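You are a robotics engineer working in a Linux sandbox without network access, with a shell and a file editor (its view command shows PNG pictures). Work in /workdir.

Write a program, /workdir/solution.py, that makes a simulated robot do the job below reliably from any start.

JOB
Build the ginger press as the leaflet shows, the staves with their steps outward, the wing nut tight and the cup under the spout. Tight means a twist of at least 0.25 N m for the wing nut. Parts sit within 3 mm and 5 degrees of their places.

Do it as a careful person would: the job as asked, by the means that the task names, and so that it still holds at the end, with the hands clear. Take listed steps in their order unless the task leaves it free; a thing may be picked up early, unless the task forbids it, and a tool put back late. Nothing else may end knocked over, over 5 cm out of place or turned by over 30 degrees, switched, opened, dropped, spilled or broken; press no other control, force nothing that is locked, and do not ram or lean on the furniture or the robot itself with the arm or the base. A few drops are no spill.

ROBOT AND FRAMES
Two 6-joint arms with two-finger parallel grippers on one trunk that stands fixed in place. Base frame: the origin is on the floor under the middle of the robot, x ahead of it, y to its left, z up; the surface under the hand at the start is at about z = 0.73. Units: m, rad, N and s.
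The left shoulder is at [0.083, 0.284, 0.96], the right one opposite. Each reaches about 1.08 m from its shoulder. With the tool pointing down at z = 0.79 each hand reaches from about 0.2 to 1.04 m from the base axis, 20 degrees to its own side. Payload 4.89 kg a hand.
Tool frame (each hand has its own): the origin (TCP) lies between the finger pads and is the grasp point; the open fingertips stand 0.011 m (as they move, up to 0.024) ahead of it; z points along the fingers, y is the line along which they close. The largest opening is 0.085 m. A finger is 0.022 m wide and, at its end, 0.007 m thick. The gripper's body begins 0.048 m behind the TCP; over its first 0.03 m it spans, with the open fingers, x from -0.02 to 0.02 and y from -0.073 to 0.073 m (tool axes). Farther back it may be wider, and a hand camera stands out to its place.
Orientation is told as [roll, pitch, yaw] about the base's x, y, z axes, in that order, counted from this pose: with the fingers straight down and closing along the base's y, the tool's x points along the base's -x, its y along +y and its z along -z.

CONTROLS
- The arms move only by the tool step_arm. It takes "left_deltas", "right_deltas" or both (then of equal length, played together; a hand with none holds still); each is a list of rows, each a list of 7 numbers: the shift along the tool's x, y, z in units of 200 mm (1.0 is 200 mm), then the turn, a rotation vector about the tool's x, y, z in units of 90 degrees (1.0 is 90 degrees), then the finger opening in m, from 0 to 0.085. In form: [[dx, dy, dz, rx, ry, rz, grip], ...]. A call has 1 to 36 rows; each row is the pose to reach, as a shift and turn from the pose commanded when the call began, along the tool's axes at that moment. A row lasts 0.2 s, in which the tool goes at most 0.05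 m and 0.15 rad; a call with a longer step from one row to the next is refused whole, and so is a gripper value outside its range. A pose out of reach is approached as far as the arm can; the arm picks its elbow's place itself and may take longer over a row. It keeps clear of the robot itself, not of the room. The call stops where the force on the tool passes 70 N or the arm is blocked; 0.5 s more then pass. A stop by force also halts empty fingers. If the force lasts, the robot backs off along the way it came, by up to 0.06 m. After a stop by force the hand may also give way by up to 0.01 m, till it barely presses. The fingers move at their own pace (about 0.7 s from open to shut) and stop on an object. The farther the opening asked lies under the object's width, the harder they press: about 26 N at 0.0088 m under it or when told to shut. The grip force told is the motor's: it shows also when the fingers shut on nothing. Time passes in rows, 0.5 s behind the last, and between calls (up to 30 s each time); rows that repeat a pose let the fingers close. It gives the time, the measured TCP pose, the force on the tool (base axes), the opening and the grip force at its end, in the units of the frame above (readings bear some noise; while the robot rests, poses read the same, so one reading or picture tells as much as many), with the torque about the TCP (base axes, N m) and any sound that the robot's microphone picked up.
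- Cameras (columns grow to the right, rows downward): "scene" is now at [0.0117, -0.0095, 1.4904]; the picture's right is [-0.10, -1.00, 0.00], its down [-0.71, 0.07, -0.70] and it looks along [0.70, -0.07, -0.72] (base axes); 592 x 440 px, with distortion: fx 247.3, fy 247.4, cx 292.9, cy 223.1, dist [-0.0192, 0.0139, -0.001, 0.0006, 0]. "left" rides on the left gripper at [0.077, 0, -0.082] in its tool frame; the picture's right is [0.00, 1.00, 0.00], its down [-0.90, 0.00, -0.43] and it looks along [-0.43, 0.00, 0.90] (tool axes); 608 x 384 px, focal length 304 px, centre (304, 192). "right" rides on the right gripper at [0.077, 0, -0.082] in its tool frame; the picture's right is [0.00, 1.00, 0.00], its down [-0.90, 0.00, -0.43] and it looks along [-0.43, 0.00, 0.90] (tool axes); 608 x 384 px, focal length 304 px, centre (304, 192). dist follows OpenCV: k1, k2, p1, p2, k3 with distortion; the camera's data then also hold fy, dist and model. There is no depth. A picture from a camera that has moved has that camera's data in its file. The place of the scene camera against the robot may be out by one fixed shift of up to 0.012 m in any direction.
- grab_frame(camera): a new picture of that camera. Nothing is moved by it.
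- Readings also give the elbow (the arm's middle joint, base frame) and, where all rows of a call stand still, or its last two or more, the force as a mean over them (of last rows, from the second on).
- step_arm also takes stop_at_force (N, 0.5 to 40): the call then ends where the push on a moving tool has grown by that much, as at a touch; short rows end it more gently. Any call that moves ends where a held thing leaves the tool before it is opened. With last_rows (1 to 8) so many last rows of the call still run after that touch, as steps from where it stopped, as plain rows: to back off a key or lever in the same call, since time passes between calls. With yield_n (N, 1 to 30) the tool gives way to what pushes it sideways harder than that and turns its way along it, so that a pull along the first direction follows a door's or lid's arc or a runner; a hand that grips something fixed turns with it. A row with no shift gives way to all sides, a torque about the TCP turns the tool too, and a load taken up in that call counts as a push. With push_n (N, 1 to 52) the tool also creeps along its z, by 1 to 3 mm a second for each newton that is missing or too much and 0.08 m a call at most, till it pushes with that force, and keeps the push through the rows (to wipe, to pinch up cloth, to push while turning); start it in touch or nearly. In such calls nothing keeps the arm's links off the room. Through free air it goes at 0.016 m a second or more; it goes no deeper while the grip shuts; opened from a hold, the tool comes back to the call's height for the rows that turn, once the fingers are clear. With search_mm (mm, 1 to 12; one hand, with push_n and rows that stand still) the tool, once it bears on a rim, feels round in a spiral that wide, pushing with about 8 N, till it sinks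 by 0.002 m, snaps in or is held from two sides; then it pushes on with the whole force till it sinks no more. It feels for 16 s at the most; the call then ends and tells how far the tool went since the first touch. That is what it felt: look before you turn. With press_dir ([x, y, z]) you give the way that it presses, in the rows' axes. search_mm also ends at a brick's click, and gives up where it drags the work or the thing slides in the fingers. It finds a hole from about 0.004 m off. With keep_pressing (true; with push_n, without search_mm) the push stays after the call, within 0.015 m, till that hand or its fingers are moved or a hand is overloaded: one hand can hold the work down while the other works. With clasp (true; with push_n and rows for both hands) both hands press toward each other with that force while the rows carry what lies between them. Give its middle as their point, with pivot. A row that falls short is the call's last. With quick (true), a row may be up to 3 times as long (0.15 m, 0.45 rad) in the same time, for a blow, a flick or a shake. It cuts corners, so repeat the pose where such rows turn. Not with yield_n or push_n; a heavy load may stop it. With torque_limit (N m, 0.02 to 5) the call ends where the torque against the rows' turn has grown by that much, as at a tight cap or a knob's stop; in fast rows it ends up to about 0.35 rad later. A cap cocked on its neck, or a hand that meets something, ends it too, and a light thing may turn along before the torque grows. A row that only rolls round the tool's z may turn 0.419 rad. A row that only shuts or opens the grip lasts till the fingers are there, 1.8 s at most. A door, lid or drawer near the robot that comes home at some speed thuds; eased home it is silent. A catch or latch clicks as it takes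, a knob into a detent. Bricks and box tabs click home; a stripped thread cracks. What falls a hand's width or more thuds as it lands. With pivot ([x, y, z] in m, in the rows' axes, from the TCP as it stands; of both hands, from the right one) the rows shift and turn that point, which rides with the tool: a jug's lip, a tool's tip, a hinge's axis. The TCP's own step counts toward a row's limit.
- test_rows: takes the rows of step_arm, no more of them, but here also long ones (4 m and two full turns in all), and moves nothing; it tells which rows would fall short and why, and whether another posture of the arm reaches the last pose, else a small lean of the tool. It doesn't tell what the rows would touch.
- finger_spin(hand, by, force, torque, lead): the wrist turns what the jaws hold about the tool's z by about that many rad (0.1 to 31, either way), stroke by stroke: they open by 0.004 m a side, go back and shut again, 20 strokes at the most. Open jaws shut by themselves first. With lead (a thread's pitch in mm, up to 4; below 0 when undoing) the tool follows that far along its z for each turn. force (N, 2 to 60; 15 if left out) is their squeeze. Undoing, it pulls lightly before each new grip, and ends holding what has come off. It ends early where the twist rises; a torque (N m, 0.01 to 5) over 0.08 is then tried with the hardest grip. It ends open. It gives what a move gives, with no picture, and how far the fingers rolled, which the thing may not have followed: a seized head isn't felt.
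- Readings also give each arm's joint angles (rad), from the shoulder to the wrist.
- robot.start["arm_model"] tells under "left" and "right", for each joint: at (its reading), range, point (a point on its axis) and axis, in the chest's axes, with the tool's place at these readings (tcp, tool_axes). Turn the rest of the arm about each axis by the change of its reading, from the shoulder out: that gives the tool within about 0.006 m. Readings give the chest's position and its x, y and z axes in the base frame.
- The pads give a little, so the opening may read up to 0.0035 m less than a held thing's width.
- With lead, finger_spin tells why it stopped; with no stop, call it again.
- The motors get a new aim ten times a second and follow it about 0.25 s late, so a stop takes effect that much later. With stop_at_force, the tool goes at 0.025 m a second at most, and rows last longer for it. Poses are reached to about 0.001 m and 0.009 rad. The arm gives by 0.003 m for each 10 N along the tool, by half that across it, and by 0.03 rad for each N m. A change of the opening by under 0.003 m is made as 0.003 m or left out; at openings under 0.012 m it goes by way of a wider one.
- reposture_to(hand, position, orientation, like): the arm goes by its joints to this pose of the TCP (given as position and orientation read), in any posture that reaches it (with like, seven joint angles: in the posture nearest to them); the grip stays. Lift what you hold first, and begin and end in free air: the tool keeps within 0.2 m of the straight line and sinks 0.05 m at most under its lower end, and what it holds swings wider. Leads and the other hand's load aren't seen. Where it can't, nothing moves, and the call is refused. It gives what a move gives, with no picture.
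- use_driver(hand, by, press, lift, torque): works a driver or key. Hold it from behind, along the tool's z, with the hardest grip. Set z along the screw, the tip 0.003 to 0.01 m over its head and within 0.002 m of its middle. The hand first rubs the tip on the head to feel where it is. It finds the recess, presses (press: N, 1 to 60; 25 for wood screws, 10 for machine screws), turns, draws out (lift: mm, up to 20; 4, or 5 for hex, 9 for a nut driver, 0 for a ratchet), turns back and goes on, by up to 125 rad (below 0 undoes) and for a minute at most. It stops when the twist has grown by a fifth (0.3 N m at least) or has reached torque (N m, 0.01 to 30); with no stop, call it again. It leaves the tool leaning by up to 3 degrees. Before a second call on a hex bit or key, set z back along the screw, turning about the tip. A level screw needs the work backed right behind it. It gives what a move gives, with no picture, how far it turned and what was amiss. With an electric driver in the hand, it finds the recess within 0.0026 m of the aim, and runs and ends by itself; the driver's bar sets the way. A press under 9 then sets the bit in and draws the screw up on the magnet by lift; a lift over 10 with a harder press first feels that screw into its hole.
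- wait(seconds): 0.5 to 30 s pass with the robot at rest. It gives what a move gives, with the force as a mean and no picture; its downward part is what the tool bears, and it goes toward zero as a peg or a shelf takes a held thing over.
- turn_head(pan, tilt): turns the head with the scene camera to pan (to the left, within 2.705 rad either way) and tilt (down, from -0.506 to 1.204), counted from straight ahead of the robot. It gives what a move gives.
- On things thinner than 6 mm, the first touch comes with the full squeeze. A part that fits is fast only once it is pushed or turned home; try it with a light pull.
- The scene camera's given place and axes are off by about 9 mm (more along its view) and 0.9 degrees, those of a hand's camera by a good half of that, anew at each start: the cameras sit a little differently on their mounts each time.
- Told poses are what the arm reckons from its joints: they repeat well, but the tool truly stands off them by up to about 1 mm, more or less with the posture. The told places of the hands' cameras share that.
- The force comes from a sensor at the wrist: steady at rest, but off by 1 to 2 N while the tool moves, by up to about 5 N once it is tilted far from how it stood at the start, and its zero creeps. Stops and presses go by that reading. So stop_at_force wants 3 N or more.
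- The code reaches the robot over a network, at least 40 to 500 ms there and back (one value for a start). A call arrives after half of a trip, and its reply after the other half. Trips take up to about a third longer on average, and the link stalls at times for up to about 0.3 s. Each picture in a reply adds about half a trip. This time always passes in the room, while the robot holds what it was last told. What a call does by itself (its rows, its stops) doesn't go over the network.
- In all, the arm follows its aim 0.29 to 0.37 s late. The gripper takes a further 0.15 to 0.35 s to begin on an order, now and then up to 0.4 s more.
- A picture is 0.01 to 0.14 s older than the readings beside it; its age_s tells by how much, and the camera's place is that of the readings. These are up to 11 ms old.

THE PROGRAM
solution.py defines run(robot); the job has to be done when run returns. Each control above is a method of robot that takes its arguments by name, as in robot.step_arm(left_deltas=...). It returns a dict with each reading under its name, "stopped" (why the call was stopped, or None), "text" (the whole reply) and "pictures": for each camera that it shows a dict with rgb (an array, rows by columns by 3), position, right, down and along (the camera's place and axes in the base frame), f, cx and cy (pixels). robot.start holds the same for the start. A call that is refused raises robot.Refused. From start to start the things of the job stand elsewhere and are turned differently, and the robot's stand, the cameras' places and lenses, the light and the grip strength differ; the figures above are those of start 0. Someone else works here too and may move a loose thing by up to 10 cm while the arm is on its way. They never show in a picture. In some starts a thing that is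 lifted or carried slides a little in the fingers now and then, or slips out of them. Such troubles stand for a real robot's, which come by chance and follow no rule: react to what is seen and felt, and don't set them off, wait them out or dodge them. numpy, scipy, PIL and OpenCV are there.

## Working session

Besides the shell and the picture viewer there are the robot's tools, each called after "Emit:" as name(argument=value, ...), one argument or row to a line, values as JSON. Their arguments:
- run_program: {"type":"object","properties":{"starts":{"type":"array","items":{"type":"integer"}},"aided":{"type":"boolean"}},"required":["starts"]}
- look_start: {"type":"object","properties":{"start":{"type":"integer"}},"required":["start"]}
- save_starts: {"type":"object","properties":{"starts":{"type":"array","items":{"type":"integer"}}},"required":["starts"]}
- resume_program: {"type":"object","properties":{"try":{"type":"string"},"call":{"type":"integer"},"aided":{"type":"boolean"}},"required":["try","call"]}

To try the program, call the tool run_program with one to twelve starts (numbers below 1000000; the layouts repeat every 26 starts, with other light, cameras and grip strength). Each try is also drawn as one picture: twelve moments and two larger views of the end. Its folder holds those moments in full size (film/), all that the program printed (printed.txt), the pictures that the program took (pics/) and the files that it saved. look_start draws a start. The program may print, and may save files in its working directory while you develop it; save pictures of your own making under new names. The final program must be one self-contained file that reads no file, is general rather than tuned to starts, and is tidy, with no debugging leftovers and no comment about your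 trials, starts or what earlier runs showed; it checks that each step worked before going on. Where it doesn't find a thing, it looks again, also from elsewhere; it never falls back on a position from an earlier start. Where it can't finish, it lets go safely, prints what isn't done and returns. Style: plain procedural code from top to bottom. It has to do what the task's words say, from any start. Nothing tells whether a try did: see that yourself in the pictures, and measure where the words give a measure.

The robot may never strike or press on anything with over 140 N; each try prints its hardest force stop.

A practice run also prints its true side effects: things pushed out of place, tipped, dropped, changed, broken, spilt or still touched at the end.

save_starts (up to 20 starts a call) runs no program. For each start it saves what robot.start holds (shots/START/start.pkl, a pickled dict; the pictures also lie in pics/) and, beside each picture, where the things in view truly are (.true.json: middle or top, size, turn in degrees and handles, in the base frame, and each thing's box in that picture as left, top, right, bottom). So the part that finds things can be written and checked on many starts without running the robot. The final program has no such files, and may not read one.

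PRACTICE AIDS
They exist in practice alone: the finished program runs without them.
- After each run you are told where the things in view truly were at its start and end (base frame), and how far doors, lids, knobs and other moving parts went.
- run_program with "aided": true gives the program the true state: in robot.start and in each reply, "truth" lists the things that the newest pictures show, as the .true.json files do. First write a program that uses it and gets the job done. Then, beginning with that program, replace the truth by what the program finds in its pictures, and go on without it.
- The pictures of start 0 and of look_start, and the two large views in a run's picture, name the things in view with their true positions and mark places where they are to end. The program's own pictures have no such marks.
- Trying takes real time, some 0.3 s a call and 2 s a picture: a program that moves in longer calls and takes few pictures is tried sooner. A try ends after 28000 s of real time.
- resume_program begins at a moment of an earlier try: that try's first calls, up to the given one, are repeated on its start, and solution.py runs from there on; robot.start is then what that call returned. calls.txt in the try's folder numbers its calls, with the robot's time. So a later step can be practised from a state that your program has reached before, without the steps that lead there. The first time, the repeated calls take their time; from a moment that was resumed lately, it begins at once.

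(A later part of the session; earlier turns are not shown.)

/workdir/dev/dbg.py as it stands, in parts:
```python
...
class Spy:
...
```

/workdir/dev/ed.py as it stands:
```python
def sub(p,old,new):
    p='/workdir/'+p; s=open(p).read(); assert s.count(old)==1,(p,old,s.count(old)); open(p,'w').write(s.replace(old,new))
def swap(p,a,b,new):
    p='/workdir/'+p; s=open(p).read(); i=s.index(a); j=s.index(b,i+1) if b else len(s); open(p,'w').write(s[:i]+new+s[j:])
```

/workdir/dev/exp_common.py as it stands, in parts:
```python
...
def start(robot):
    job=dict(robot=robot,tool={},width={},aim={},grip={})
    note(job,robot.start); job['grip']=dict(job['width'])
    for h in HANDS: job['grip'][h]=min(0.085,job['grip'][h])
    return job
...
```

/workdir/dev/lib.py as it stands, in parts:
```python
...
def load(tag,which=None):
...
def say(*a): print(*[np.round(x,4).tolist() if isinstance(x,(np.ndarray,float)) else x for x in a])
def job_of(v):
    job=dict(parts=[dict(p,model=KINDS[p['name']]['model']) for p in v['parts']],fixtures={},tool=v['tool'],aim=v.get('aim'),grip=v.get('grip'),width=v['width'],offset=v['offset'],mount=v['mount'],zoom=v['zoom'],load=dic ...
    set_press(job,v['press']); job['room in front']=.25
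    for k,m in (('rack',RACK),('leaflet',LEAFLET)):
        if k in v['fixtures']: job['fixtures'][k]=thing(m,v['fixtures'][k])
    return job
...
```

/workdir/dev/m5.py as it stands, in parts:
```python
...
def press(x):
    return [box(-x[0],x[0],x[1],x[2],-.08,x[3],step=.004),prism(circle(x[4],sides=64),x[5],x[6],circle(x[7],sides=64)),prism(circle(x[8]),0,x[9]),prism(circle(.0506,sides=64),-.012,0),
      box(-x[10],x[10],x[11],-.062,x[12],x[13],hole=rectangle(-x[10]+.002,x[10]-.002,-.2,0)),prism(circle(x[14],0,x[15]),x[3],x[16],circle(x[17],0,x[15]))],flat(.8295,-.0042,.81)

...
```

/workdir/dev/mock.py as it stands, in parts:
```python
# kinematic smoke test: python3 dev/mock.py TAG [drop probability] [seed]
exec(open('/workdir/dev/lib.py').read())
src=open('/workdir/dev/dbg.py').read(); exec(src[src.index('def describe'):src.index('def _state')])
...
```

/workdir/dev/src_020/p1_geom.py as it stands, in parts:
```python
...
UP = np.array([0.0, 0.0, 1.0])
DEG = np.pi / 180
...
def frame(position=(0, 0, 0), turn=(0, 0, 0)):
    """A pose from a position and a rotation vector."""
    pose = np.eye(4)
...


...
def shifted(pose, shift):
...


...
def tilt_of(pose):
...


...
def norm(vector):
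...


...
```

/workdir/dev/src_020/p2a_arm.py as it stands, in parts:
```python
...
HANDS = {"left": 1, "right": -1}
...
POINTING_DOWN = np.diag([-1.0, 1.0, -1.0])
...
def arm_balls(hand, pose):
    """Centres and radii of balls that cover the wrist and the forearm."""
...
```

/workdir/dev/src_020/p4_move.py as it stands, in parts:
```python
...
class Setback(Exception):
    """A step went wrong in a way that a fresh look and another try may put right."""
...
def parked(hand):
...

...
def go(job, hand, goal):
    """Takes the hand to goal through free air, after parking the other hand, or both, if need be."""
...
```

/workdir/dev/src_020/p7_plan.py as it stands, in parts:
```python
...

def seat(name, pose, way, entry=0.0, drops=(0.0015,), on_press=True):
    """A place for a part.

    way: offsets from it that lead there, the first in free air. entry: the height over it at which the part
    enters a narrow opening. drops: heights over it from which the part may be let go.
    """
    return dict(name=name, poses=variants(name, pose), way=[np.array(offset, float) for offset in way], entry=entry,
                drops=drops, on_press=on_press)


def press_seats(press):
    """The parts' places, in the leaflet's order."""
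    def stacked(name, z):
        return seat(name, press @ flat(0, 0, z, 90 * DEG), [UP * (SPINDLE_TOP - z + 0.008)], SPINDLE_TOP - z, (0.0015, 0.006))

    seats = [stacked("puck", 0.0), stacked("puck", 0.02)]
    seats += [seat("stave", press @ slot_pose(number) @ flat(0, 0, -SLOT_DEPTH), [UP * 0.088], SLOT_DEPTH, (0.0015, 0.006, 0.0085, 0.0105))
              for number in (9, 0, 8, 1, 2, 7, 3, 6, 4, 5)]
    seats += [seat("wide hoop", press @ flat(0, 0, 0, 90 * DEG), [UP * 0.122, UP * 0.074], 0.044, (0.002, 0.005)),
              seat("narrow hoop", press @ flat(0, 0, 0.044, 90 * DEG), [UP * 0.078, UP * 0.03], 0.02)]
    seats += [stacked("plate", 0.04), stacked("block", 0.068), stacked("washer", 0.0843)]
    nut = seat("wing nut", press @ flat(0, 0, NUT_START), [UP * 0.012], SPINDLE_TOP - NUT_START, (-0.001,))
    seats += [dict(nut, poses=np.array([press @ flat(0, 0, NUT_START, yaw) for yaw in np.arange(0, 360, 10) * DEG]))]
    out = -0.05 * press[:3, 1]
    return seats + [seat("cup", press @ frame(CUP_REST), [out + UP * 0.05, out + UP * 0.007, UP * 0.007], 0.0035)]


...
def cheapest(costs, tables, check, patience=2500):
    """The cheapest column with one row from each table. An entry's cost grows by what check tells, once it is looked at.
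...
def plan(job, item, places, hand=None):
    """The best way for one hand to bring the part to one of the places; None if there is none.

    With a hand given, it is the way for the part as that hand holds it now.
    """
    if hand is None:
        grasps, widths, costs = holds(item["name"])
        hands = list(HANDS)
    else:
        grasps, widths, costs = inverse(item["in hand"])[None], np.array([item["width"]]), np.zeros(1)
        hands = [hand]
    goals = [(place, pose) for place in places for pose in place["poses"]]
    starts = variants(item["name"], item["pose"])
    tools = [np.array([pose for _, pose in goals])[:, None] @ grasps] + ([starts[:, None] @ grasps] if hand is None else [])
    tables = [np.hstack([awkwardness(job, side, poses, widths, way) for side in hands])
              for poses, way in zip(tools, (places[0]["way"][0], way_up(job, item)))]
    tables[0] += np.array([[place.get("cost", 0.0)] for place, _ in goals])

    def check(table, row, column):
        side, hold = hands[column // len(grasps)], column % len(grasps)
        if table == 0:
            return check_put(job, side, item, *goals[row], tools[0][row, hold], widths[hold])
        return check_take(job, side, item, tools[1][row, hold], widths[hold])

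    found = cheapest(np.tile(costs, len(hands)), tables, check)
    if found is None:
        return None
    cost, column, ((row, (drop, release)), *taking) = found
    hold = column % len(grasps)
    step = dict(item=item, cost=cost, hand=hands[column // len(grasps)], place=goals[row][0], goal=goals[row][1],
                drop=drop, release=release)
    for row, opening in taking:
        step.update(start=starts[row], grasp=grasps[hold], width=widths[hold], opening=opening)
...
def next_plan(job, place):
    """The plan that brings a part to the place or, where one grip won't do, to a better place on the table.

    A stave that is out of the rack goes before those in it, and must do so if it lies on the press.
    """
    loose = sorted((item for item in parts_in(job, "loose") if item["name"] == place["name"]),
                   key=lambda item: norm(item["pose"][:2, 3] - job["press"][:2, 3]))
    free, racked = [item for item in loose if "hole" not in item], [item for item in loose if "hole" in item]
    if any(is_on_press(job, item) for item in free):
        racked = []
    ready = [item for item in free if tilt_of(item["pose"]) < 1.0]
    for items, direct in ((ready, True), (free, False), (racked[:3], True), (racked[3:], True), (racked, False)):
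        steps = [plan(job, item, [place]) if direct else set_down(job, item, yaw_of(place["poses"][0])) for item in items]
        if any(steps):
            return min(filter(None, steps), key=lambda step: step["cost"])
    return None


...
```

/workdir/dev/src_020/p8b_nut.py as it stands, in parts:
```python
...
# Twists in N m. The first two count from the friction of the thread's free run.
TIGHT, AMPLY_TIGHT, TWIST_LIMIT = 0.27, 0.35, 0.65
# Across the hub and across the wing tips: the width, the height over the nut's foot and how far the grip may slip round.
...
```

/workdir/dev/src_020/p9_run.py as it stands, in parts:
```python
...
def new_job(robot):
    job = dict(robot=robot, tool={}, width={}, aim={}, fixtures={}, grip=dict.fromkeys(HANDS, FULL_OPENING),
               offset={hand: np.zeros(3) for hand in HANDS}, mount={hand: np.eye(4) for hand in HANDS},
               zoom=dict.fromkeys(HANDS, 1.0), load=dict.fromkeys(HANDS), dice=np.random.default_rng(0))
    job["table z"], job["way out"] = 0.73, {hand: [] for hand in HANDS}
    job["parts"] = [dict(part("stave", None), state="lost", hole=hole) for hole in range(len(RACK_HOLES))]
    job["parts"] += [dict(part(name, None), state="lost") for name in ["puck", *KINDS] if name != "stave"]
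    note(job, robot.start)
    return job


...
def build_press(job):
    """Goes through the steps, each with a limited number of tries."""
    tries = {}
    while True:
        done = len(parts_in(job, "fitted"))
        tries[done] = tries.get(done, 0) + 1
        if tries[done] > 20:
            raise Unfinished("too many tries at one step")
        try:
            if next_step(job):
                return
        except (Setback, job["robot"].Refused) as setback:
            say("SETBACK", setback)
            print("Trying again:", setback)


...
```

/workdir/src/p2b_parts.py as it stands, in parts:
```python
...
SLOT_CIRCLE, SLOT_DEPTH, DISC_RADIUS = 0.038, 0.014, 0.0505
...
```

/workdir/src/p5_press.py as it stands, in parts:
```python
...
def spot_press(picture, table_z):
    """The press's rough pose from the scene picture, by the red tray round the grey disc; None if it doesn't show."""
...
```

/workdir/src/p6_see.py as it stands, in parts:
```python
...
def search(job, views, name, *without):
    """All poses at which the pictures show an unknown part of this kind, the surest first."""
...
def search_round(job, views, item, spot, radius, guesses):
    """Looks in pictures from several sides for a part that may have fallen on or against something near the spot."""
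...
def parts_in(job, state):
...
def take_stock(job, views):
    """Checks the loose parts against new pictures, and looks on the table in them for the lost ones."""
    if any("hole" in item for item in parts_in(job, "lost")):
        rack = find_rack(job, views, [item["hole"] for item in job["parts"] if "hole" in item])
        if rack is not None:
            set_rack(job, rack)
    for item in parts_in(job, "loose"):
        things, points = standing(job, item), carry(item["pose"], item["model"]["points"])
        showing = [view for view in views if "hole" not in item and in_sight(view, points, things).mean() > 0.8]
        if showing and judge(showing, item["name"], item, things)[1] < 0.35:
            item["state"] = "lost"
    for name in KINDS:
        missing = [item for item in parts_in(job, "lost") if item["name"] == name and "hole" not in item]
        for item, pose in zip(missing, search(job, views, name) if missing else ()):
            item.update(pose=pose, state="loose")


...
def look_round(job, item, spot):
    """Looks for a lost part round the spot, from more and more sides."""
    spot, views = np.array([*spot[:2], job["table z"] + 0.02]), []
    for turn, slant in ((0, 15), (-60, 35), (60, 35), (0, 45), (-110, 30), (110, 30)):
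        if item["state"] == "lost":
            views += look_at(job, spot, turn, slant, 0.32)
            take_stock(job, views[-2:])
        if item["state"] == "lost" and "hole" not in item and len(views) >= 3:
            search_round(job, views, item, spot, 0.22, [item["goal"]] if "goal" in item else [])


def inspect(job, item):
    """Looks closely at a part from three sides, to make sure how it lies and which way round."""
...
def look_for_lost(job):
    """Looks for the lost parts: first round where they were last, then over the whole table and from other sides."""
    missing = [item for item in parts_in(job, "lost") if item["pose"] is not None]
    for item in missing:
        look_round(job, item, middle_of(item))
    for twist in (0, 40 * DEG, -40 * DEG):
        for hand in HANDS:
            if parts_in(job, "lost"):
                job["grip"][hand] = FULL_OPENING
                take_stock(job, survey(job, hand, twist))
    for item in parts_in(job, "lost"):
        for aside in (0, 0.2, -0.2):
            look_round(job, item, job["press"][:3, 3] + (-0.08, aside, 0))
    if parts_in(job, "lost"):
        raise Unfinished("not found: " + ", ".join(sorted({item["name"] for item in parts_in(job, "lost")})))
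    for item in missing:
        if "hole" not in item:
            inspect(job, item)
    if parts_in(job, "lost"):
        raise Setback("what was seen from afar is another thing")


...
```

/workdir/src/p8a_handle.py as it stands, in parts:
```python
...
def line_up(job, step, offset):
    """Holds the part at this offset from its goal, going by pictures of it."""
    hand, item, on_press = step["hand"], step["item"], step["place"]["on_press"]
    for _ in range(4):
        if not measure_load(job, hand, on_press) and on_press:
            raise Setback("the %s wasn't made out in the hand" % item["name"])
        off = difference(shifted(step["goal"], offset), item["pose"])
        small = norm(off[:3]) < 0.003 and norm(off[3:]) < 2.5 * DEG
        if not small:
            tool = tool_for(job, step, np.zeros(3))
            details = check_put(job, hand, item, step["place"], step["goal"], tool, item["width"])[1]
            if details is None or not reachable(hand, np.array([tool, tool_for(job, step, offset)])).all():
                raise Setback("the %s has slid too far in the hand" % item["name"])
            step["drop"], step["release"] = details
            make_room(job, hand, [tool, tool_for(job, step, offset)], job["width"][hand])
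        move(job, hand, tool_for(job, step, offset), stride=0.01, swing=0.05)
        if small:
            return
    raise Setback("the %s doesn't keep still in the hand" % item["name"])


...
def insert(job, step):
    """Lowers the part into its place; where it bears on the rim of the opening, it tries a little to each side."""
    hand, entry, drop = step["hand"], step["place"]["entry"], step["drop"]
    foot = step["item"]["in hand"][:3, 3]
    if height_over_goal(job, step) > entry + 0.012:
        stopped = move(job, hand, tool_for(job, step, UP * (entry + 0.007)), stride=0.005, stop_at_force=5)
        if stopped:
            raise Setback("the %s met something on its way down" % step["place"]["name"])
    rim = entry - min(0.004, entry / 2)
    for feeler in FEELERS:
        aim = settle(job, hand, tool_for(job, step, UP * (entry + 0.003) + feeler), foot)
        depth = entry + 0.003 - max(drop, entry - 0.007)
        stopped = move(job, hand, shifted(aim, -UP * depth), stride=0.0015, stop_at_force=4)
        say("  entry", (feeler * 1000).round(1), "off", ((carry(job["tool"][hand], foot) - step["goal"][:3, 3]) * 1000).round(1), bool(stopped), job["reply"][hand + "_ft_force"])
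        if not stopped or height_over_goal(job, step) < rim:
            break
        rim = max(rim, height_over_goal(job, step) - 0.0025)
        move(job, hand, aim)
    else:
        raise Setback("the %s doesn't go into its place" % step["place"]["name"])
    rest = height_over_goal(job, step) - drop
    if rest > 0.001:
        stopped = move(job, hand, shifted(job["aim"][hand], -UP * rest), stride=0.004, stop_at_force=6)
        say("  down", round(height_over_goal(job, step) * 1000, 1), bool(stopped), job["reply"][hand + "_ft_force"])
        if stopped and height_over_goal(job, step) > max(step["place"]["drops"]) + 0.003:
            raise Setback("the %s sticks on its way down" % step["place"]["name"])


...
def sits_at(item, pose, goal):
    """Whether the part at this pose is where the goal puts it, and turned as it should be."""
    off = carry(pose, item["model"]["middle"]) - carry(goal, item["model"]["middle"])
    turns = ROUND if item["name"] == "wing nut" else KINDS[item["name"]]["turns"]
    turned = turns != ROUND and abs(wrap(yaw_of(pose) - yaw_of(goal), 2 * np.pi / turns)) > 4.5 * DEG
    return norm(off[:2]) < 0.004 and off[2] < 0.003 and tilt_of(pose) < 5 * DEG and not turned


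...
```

```bash
cd /workdir; python3 - <<'E'
exec(open('/workdir/dev/ed.py').read())
P='src/p6_see.py'
sub(P,'''        for item, pose in zip(missing, search(job, views, name) if missing else ()):
            item.update(pose=pose, state="loose")
''','''        found = [pose for pose in (search(job, views, name) if missing else ())
                 if all(norm(pose[:3, 3] - decoy) > 0.03 for item in missing for decoy in item.get("decoys", ()))]
        for item, pose in zip(missing, found):
            item.update(pose=pose, state="loose")
''')
sub(P,'''    missing = [item for item in parts_in(job, "lost") if item["pose"] is not None]
    for item in missing:
        look_round''','''    missing = [(item, item["pose"]) for item in parts_in(job, "lost") if item["pose"] is not None]
    for item, _ in missing:
        look_round''')
sub(P,'''    for item in missing:
        if "hole" not in item:
            inspect(job, item)
    if parts_in(job, "lost"):
        raise Setback("what was seen from afar is another thing")
''','''    for item, last_pose in missing:
        if "hole" not in item:
            inspect(job, item)
        if item["state"] == "lost":
            item.update(decoys=item.get("decoys", []) + [item["pose"][:3, 3]], pose=last_pose)
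    if parts_in(job, "lost"):
        raise Setback("what was seen from afar is another thing")
''')
P='src/p7_plan.py'
sub(P,'''def seat(name, pose, way, entry=0.0, drops=(0.0015,), on_press=True):''','''def seat(name, pose, way, entry=0.0, drops=(0.0015,), push=4.0, on_press=True):''')
sub(P,'''drops: heights over it from which the part may be let go.
''','''drops: heights over it from which the part may be let go. push: the force to enter with.
''')
sub(P,"drops=drops, on_press=on_press)","drops=drops, push=push, on_press=on_press)")
sub(P,'''[UP * 0.088], SLOT_DEPTH, (0.0015, 0.006, 0.0085, 0.0105))
              for number''','''[UP * 0.088], SLOT_DEPTH,
                   (0.0015, 0.006, 0.0085, 0.0105), 9.0) for number''')
sub(P,"UP * 0.007], 0.0035)]","UP * 0.007], 0.004)]")
sub(P,'''    With a hand given, it is the way for the part as that hand holds it now.
''','''    With a hand given, it is the way for the part as that hand holds it now. The more tries a step has taken, the more
    chance has a say in the grip.
''')
sub(P,'''        hands = list(HANDS)
''','''        hands, chance = list(HANDS), np.clip(0.7 * (job["tries"] - 3), 0, 3)
        costs = np.tile(costs, 2) + np.repeat(job["dice"].uniform(0, chance, len(costs) // 3), 6)
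''')
sub(P,"found = cheapest(np.tile(costs, len(hands)), tables, check)","found = cheapest(costs, tables, check)")
sub(P,'''            return min(filter(None, steps), key=lambda step: step["cost"])''','''            return min(filter(None, steps), key=lambda step: step["cost"] - 10 * direct * tilt_of(step["item"]["pose"]))''')
sub(P,'''    A stave that is out of the rack goes before those in it, and must do so if it lies on the press.
''','''    A stave that is out of the rack goes before those in it, and must do so if it lies on the press; one that leans
    goes before the one it leans on.
''')
P='src/p8a_handle.py'
sub(P,'''                raise Setback("the %s has slid too far in the hand" % item["name"])
''','''                if not on_press and norm(off[3:]) < 6 * DEG:
                    return
                raise Setback("the %s has slid too far in the hand" % item["name"])
''')
sub(P,'''    hand, entry, drop = step["hand"], step["place"]["entry"], step["drop"]
''','''    hand, drop, entry, push = step["hand"], step["drop"], step["place"]["entry"], step["place"]["push"]
''')
sub(P,"stride=0.0015, stop_at_force=4)","stride=0.0015, stop_at_force=push)")
sub(P,"-UP * rest), stride=0.004, stop_at_force=6)","-UP * rest), stride=0.004, stop_at_force=push + 2)")
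sub(P,'''    return norm(off[:2]) < 0.004 and off[2]''','''    return norm(off[:2]) < (0.0028 if item["name"] == "cup" else 0.004) and off[2]''')
P='src/p9_run.py'
sub(P,'''    tries = {}
    while True:
        done = len(parts_in(job, "fitted"))
        tries[done] = tries.get(done, 0) + 1
        if tries[done] > 20:''','''    tries = {}
    while True:
        done = len(parts_in(job, "fitted"))
        job["tries"] = tries[done] = tries.get(done, 0) + 1
        if job["tries"] > 25:''')
sub(P,'''    job["table z"], job["way out"] = 0.73, {hand: [] for hand in HANDS}
''','''    job["table z"], job["room in front"], job["way out"] = 0.73, 0.25, {hand: [] for hand in HANDS}
''') if False else None
sub('dev/lib.py',"job['room in front']=.25","job['room in front']=.25; job['tries']=1")
E
grep -h -A1 "stroke" runs/020_start{4,9,12,13,15,16,17,18,19}/out.txt | grep -B1 trace | grep -v "^--" | cut -c1-150; grep -h -A12 trace runs/020_start*/out.txt | grep "  nut" | cut -c1-60 | paste -sd' '; cat dev/mock.py | head -70
```

```text
  stroke 1 109 77 w 58.0 twist -0.01 -0.1 32.0 t 1356.3
    trace 17 19 19 23 20 20 14 26 20 30 31 41 idle after 0.01
  stroke 1 108 72 w 58.0 twist -0.01 -0.09 27.2 t 1736.3
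    trace 12 11 13 10 11 22 20 20 22 20 21 27 14 17 21 15 28 30 10 45 idle after 0.01
  stroke 0 59 22 w 23.9 twist 0.011 -0.101 40.5 t 1645.9
    trace 12 14 23 24 25 34 36 26 27 31 28 25 26 21 14 17 22 17 15 21 13 13 12 3 9 -6 5 5 -7 -7 -4 13 20 38 idle after -0.0
  stroke 1 102 -77 w 57.9 twist 0.02 -0.131 28.0 t 1761.0
    trace 13 18 13 18 21 23 idle after 0.009
  stroke 0 1 -29 w 24.0 twist -0.023 -0.014 24.0 t 1428.3
    trace 11 22 22 21 25 25 20 21 20 20 26 24 25 25 22 20 20 20 19 16 18 16 14 -3 12 12 1 9 25 33 37 35 40 47 idle after 0.067
  stroke 1 108 -68 w 58.0 twist 0.01 -0.17 31.9 t 1672.8
    trace 22 24 28 39 idle after 0.02
  stroke 0 57 -4 w 23.9 twist 0.02 -0.07 24.8 t 1448.2
    trace 16 20 13 22 24 23 25 26 29 24 21 21 22 18 15 14 18 15 15 16 14 14 11 10 9 9 6 2 2 1 1 -2 8 13 21 21 28 33 31 33 34 38 39 idle after 0.03
  nut 1 0.73 z 95.8 dyaw 2.8   nut 8 0.69 z 96.1 dyaw 28.8   nut 1 0.72 z 96.8 dyaw 2.3   nut 1 0.74 z 96.9 dyaw 1.4   nut 8 0.75 z 95.8 dyaw 28.1   nut 1 0.71 z 96.7 dyaw 1.0   nut 8 0.67 z 97.0 dyaw 34.1   nut 1 0.79 z 96.9 dyaw 1.3   nut 1 0.74 z 96.9 dyaw 1.1   nut 1 0.77 z 96.1 dyaw 1.7
# kinematic smoke test: python3 dev/mock.py TAG [drop probability] [seed]
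exec(open('/workdir/dev/lib.py').read())
src=open('/workdir/dev/dbg.py').read(); exec(src[src.index('def describe'):src.index('def _state')])
tag=sys.argv[1]; PD=float(sys.argv[2]) if len(sys.argv)>2 else 0; rng=np.random.default_rng(int(sys.argv[3]) if len(sys.argv)>3 else 0)
S=states(tag)[0]; LOG=[]
def say(*a): LOG.append(' '.join(str(np.round(x,4).tolist() if isinstance(x,(np.ndarray,float)) else x) for x in a))
class Mock:
    class Refused(Exception): pass
    def __init__(s): s.T={h:S['tool'][h].copy() for h in HANDS}; s.w=dict.fromkeys(HANDS,.085); s.n=0; s.t=0; s.obj=dict.fromkeys(HANDS,0); s.nut=0; s.tq=0; s.low=1; s.start=s.reply()
    def reply(s,stopped=None):
        s.n+=1; r=dict(stopped=stopped,clock=s.t)
        for h in HANDS:
            r.update({h+'_position':s.T[h][:3,3].copy(),h+'_orientation':Rotation.from_matrix(s.T[h][:3,:3]@POINTING_DOWN).as_euler('xyz'),h+'_grip_width':s.w[h],h+'_gripper_force':0,h+'_ft_force':[0,0,0],h+'_mean force':[0,0,0],h+'_torque':[0,0,s.tq]})
        return r
    def wait(s,seconds): s.t+=seconds; return s.reply()
    def step_arm(s,**k):
        h='left' if 'left_deltas' in k else 'right'; T0=s.T[h]; assert 1<=len(k[h+'_deltas'])<=36
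        for row in k[h+'_deltas']:
            T=T0@frame(np.array(row[:3])*.2,np.array(row[3:6])*np.pi/2); d=difference(T,s.T[h]); assert norm(d[:3])<=.05 and norm(d[3:])<=.15,d
            assert posture(h,T)['spare']>0,'reach'
            s.T[h]=T; s.t+=.2; s.w[h]=max(row[6],s.obj[h]); it=J['load'][h]
            if J.get('tag')=='screw' and row[6]<s.obj[h]:
                s.nut-=d[5]; s.tq=max(0,(s.nut-10)*1.4)
                if s.tq>.17 and k.get('torque_limit',1)<.2: return s.reply('torque')
            elif J.get('tag')=='screw': s.tq=0
            if it is not None and 'stop_at_force' not in k and rng.random()<PD/30:
                s.obj[h]=0; s.w[h]=row[6]; return s.reply('the held thing left the tool')
            if it is not None and k.get('stop_at_force') and carry(T@it['in hand'],it['model']['points'])[:,2].min()<J['table z']: return s.reply('force')
        return s.reply()
R=Mock()
_new=new_job
def new_job(r):
    global J; J=_new(r); return J
def get_bearings(job):
    j=job_of(S); job.update(parts=j['parts'],fixtures=j['fixtures']); set_press(job,S['press']); job['bare spots']=S['bare']; job['room in front']=.25
def take_view(job,hand): return dict(hand=hand)
def anchored(job,view,things): return view
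def judge(views,name,item,*a,**k): return item['pose'],.8
def fit_pose(views,item,*a,**k): return item,.8
def take_stock(job,views):
    for it in parts_in(job,'lost'):
        c=middle_of(it); rs=KINDS[it['name']]['rests']
        for k in range(1000):
            it['pose']=flat(*(c[:2]+rng.normal(0,.03+k*.001,2)),job['table z'],rng.uniform(0,6.28))@rs[rng.integers(len(rs)) if it['name']=='stave' or rng.random()<.3 else 0]
            if distance(it,standing(job,it),.1)>.001: break
        it['state']='loose'
def search_round(*a): pass
_take=take
def take(job,step):
    R.obj[step['hand']]=step['width']; _take(job,step)
_rel=release
def release(job,hand,*a,**k):
    R.obj[hand]=0; _rel(job,hand,*a,**k)
_wr=wrench
def wrench(job,yaw,lean,height,q):
    for h in HANDS: R.obj[h]=NUT_GRIPS[q%2][0] if job.get('tag')=='screw' else 0
    return _wr(job,yaw,lean,height,q)
_see=see_nut
def see_nut(job,hand,nut): z,y=_see(job,hand,nut); return (NUT_HOME if R.nut>9 else z),y
_ti=tighten
def tighten(job,nut): _ti(job,nut); job['tag']=''; R.obj=dict.fromkeys(HANDS,0)
if os.environ.get('OLD'): low_waypoints=lambda *a: []
_go=find_route; TOP=[]; PATHS=[]
def find_route(job,hand,goal):
    t0=time.time(); rows=_go(job,hand,goal)
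    if rows and job['load'][hand] is not None: TOP.append((len(rows),'%s%d'%(job['load'][hand]['name'][0],1000*drop_risk(job,[job['aim'][hand]]+rows,job['load'][hand])),time.time()-t0)); PATHS.append([job['aim'][hand][:3,3]]+[(*r[:2,3],underside(r,job['load'][hand])) for r in rows])
    return rows
import io,contextlib
t=time.time()
try:
```

```bash
cd /workdir; sed -i 's/^TIGHT, AMPLY_TIGHT, TWIST_LIMIT = 0.27, 0.35, 0.65/TIGHT, AMPLY_TIGHT, TWIST_LIMIT = 0.3, 0.41, 0.65/' src/p8b_nut.py
python3 - <<'E'
exec(open('/workdir/dev/ed.py').read())
P='src/p6_see.py'
sub(P,'''            search_round(job, views, item, spot, 0.22, [item["goal"]] if "goal" in item else [])''','''            over_goal = [shifted(item["goal"], UP * rise) for rise in np.arange(0, 0.08, 0.008) if "goal" in item]
            search_round(job, views, item, spot, 0.22, over_goal)''')
E
cat > dev/stress.py <<'E'

# practice only: lets go of the load at chance moments, to exercise the recovery
_JOB=[None]; _new_job=new_job
def new_job(robot):
    _JOB[0]=_new_job(robot); return _JOB[0]
_spy=Spy.__getattr__; _DROPS=[0]; _RNG=[None]
def _ga(s,k):
    f=_spy(s,k)
    if k!='step_arm': return f
    def g(**kw):
        if _RNG[0] is None: _RNG[0]=np.random.default_rng(int(s.start['pictures']['scene']['rgb'].sum()))
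        h='left' if 'left_deltas' in kw else 'right'; job=_JOB[0]; rows=kw[h+'_deltas']; it=job['load'][h]
        if it is not None and _DROPS[0]<4 and len(rows)>2 and rows[0][6]<it['width']:
            hit=np.flatnonzero(_RNG[0].random(len(rows))<(.003 if 'stop_at_force' in kw else .008))
            if len(hit):
                n=min(int(hit[0]),28); _DROPS[0]+=1; wide=min(.085,max(.0125,it['width']+.007))
                rows=rows[:n]+[r[:6]+[wide] for r in rows[n:n+3]]
                if 'stop_at_force' in kw: rows=rows[:n+1]
                rows+=[rows[-1]]*3
                out=f(**{h+'_deltas':rows}); say('INJECT',it['name'],out[h+'_position'])
                return dict(out,stopped='the held thing left the tool')
        return f(**kw)
    return g
Spy.__getattr__=_ga
E
dev/build.sh dev/dbg.py dev/stress.py; (OMP_NUM_THREADS=1 python3 dev/mock.py 020_start15 0.15 1 | tail -8) & (OMP_NUM_THREADS=1 python3 dev/mock.py 020_start5 0.3 2 | tail -8); wait
python3 - <<'E'
exec(open('/workdir/dev/lib.py').read())
import pickle
for s in range(26):
    st=pickle.load(open(f'shots/{s}/start.pkl','rb')); P=spot_press(st['pictures']['scene'],.73); out=[]
    for h in HANDS:
        T=frame(st[h+'_position']); T[:3,:3]=Rotation.from_euler('xyz',st[h+'_orientation']).as_matrix()@POINTING_DOWN
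        for X in (T,parked(h)):
            c,r=arm_balls(h,X); out.append(round(.8-(HANDS[h]*(c[:,1]-P[1,3])+r).max(),3))
    print(s,round(P[1,3],3),out,end=' | ')
E
```

```text
2440 solution.py
020_start15 140s ['stave slipped out of the right hand', 'wide hoop slipped out of the left hand', 'washer slipped out of the right hand', 'DONE 716.5'] relays 3 noobs 0 risk  sum 1300 slowest route 7.7
020_start5 165s ['stave slipped out of the left hand', 'stave slipped out of the left hand', 'wide hoop slipped out of the left hand', 'block slipped out of the right hand', 'block slipped out of the left hand', 'DONE 736.6'] relays 3 noobs 0 risk  sum 1005 slowest route 3.1
0 0.052 [np.float64(0.285), np.float64(0.201), np.float64(0.276), np.float64(0.097)] | 1 -0.062 [np.float64(0.268), np.float64(0.087), np.float64(0.4), np.float64(0.211)] | 2 -0.054 [np.float64(0.277), np.float64(0.095), np.float64(0.369), np.float64(0.203)] | 3 -0.008 [np.float64(0.325), np.float64(0.141), np.float64(0.298), np.float64(0.157)] | 4 -0.07 [np.float64(0.213), np.float64(0.079), np.float64(0.378), np.float64(0.219)] | 5 -0.062 [np.float64(0.225), np.float64(0.087), np.float64(0.388), np.float64(0.211)] | 6 -0.066 [np.float64(0.273), np.float64(0.083), np.float64(0.375), np.float64(0.215)] | 7 0.086 [np.float64(0.388), np.float64(0.235), np.float64(0.255), np.float64(0.063)] | 8 0.084 [np.float64(0.379), np.float64(0.233), np.float64(0.262), np.float64(0.065)] | 9 0.0 [np.float64(0.329), np.float64(0.149), np.float64(0.327), np.float64(0.149)] | 10 -0.004 [np.float64(0.323), np.float64(0.145), np.float64(0.332), np.float64(0.153)] | 11 0.036 [np.float64(0.292), np.float64(0.185), np.float64(0.3), np.float64(0.113)] | 12 -0.008 [np.float64(0.319), np.float64(0.141), np.float64(0.343), np.float64(0.157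)] | 13 -0.034 [np.float64(0.305), np.float64(0.115), np.float64(0.359), np.float64(0.183)] | 14 -0.07 [np.float64(0.195), np.float64(0.079), np.float64(0.407), np.float64(0.219)] | 15 -0.11 [np.float64(0.234), np.float64(0.039), np.float64(0.34), np.float64(0.259)] | 16 0.044 [np.float64(0.254), np.float64(0.193), np.float64(0.304), np.float64(0.105)] | 17 -0.014 [np.float64(0.266), np.float64(0.135), np.float64(0.35), np.float64(0.163)] | 18 0.092 [np.float64(0.315), np.float64(0.241), np.float64(0.248), np.float64(0.057)] | 19 -0.006 [np.float64(0.295), np.float64(0.143), np.float64(0.305), np.float64(0.155)] | 20 -0.018 [np.float64(0.31), np.float64(0.131), np.float64(0.347), np.float64(0.167)] | 21 -0.06 [np.float64(0.271), np.float64(0.089), np.float64(0.385), np.float64(0.209)] | 22 -0.046 [np.float64(0.296), np.float64(0.103), np.float64(0.365), np.float64(0.195)] | 23 0.046 [np.float64(0.345), np.float64(0.195), np.float64(0.291), np.float64(0.103)] | 24 -0.042 [np.float64(0.284), np.float64(0.107), np.float64(0.377), np.float64(0.191)] | 25 -0.04 [np.float64(0.297), np.float64(0.109), np.float64(0.363), np.float64(0.189)] | 
```

```bash
cd /workdir; ls; wc -l src/*.py solution.py; cat dev/stress.py; cat dev/build.sh
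```

```text
dev
mont.py
pics
runs
shots
solution.py
src
start0
view
   204 src/p1_geom.py
   120 src/p2a_arm.py
   142 src/p2b_parts.py
   173 src/p3_fit.py
   238 src/p4_move.py
   198 src/p5_press.py
   474 src/p6_see.py
   290 src/p7_plan.py
   308 src/p8a_handle.py
   124 src/p8b_nut.py
   102 src/p9_run.py
  2440 solution.py
  4813 total

# practice only: lets go of the load at chance moments, to exercise the recovery
_JOB=[None]; _new_job=new_job
def new_job(robot):
    _JOB[0]=_new_job(robot); return _JOB[0]
_spy=Spy.__getattr__; _DROPS=[0]; _RNG=[None]
def _ga(s,k):
    f=_spy(s,k)
    if k!='step_arm': return f
    def g(**kw):
        if _RNG[0] is None: _RNG[0]=np.random.default_rng(int(s.start['pictures']['scene']['rgb'].sum()))
        h='left' if 'left_deltas' in kw else 'right'; job=_JOB[0]; rows=kw[h+'_deltas']; it=job['load'][h]
        if it is not None and _DROPS[0]<4 and len(rows)>2 and rows[0][6]<it['width']:
            hit=np.flatnonzero(_RNG[0].random(len(rows))<(.003 if 'stop_at_force' in kw else .008))
            if len(hit):
                n=min(int(hit[0]),28); _DROPS[0]+=1; wide=min(.085,max(.0125,it['width']+.007))
                rows=rows[:n]+[r[:6]+[wide] for r in rows[n:n+3]]
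                if 'stop_at_force' in kw: rows=rows[:n+1]
                rows+=[rows[-1]]*3
                out=f(**{h+'_deltas':rows}); say('INJECT',it['name'],out[h+'_position'])
                return dict(out,stopped='the held thing left the tool')
        return f(**kw)
    return g
Spy.__getattr__=_ga
#!/bin/bash
# build.sh [extra dev files...]
cd /workdir; cat src/p*.py "$@" > solution.py; python -m py_compile solution.py && rm -rf __pycache__; wc -l solution.py
```

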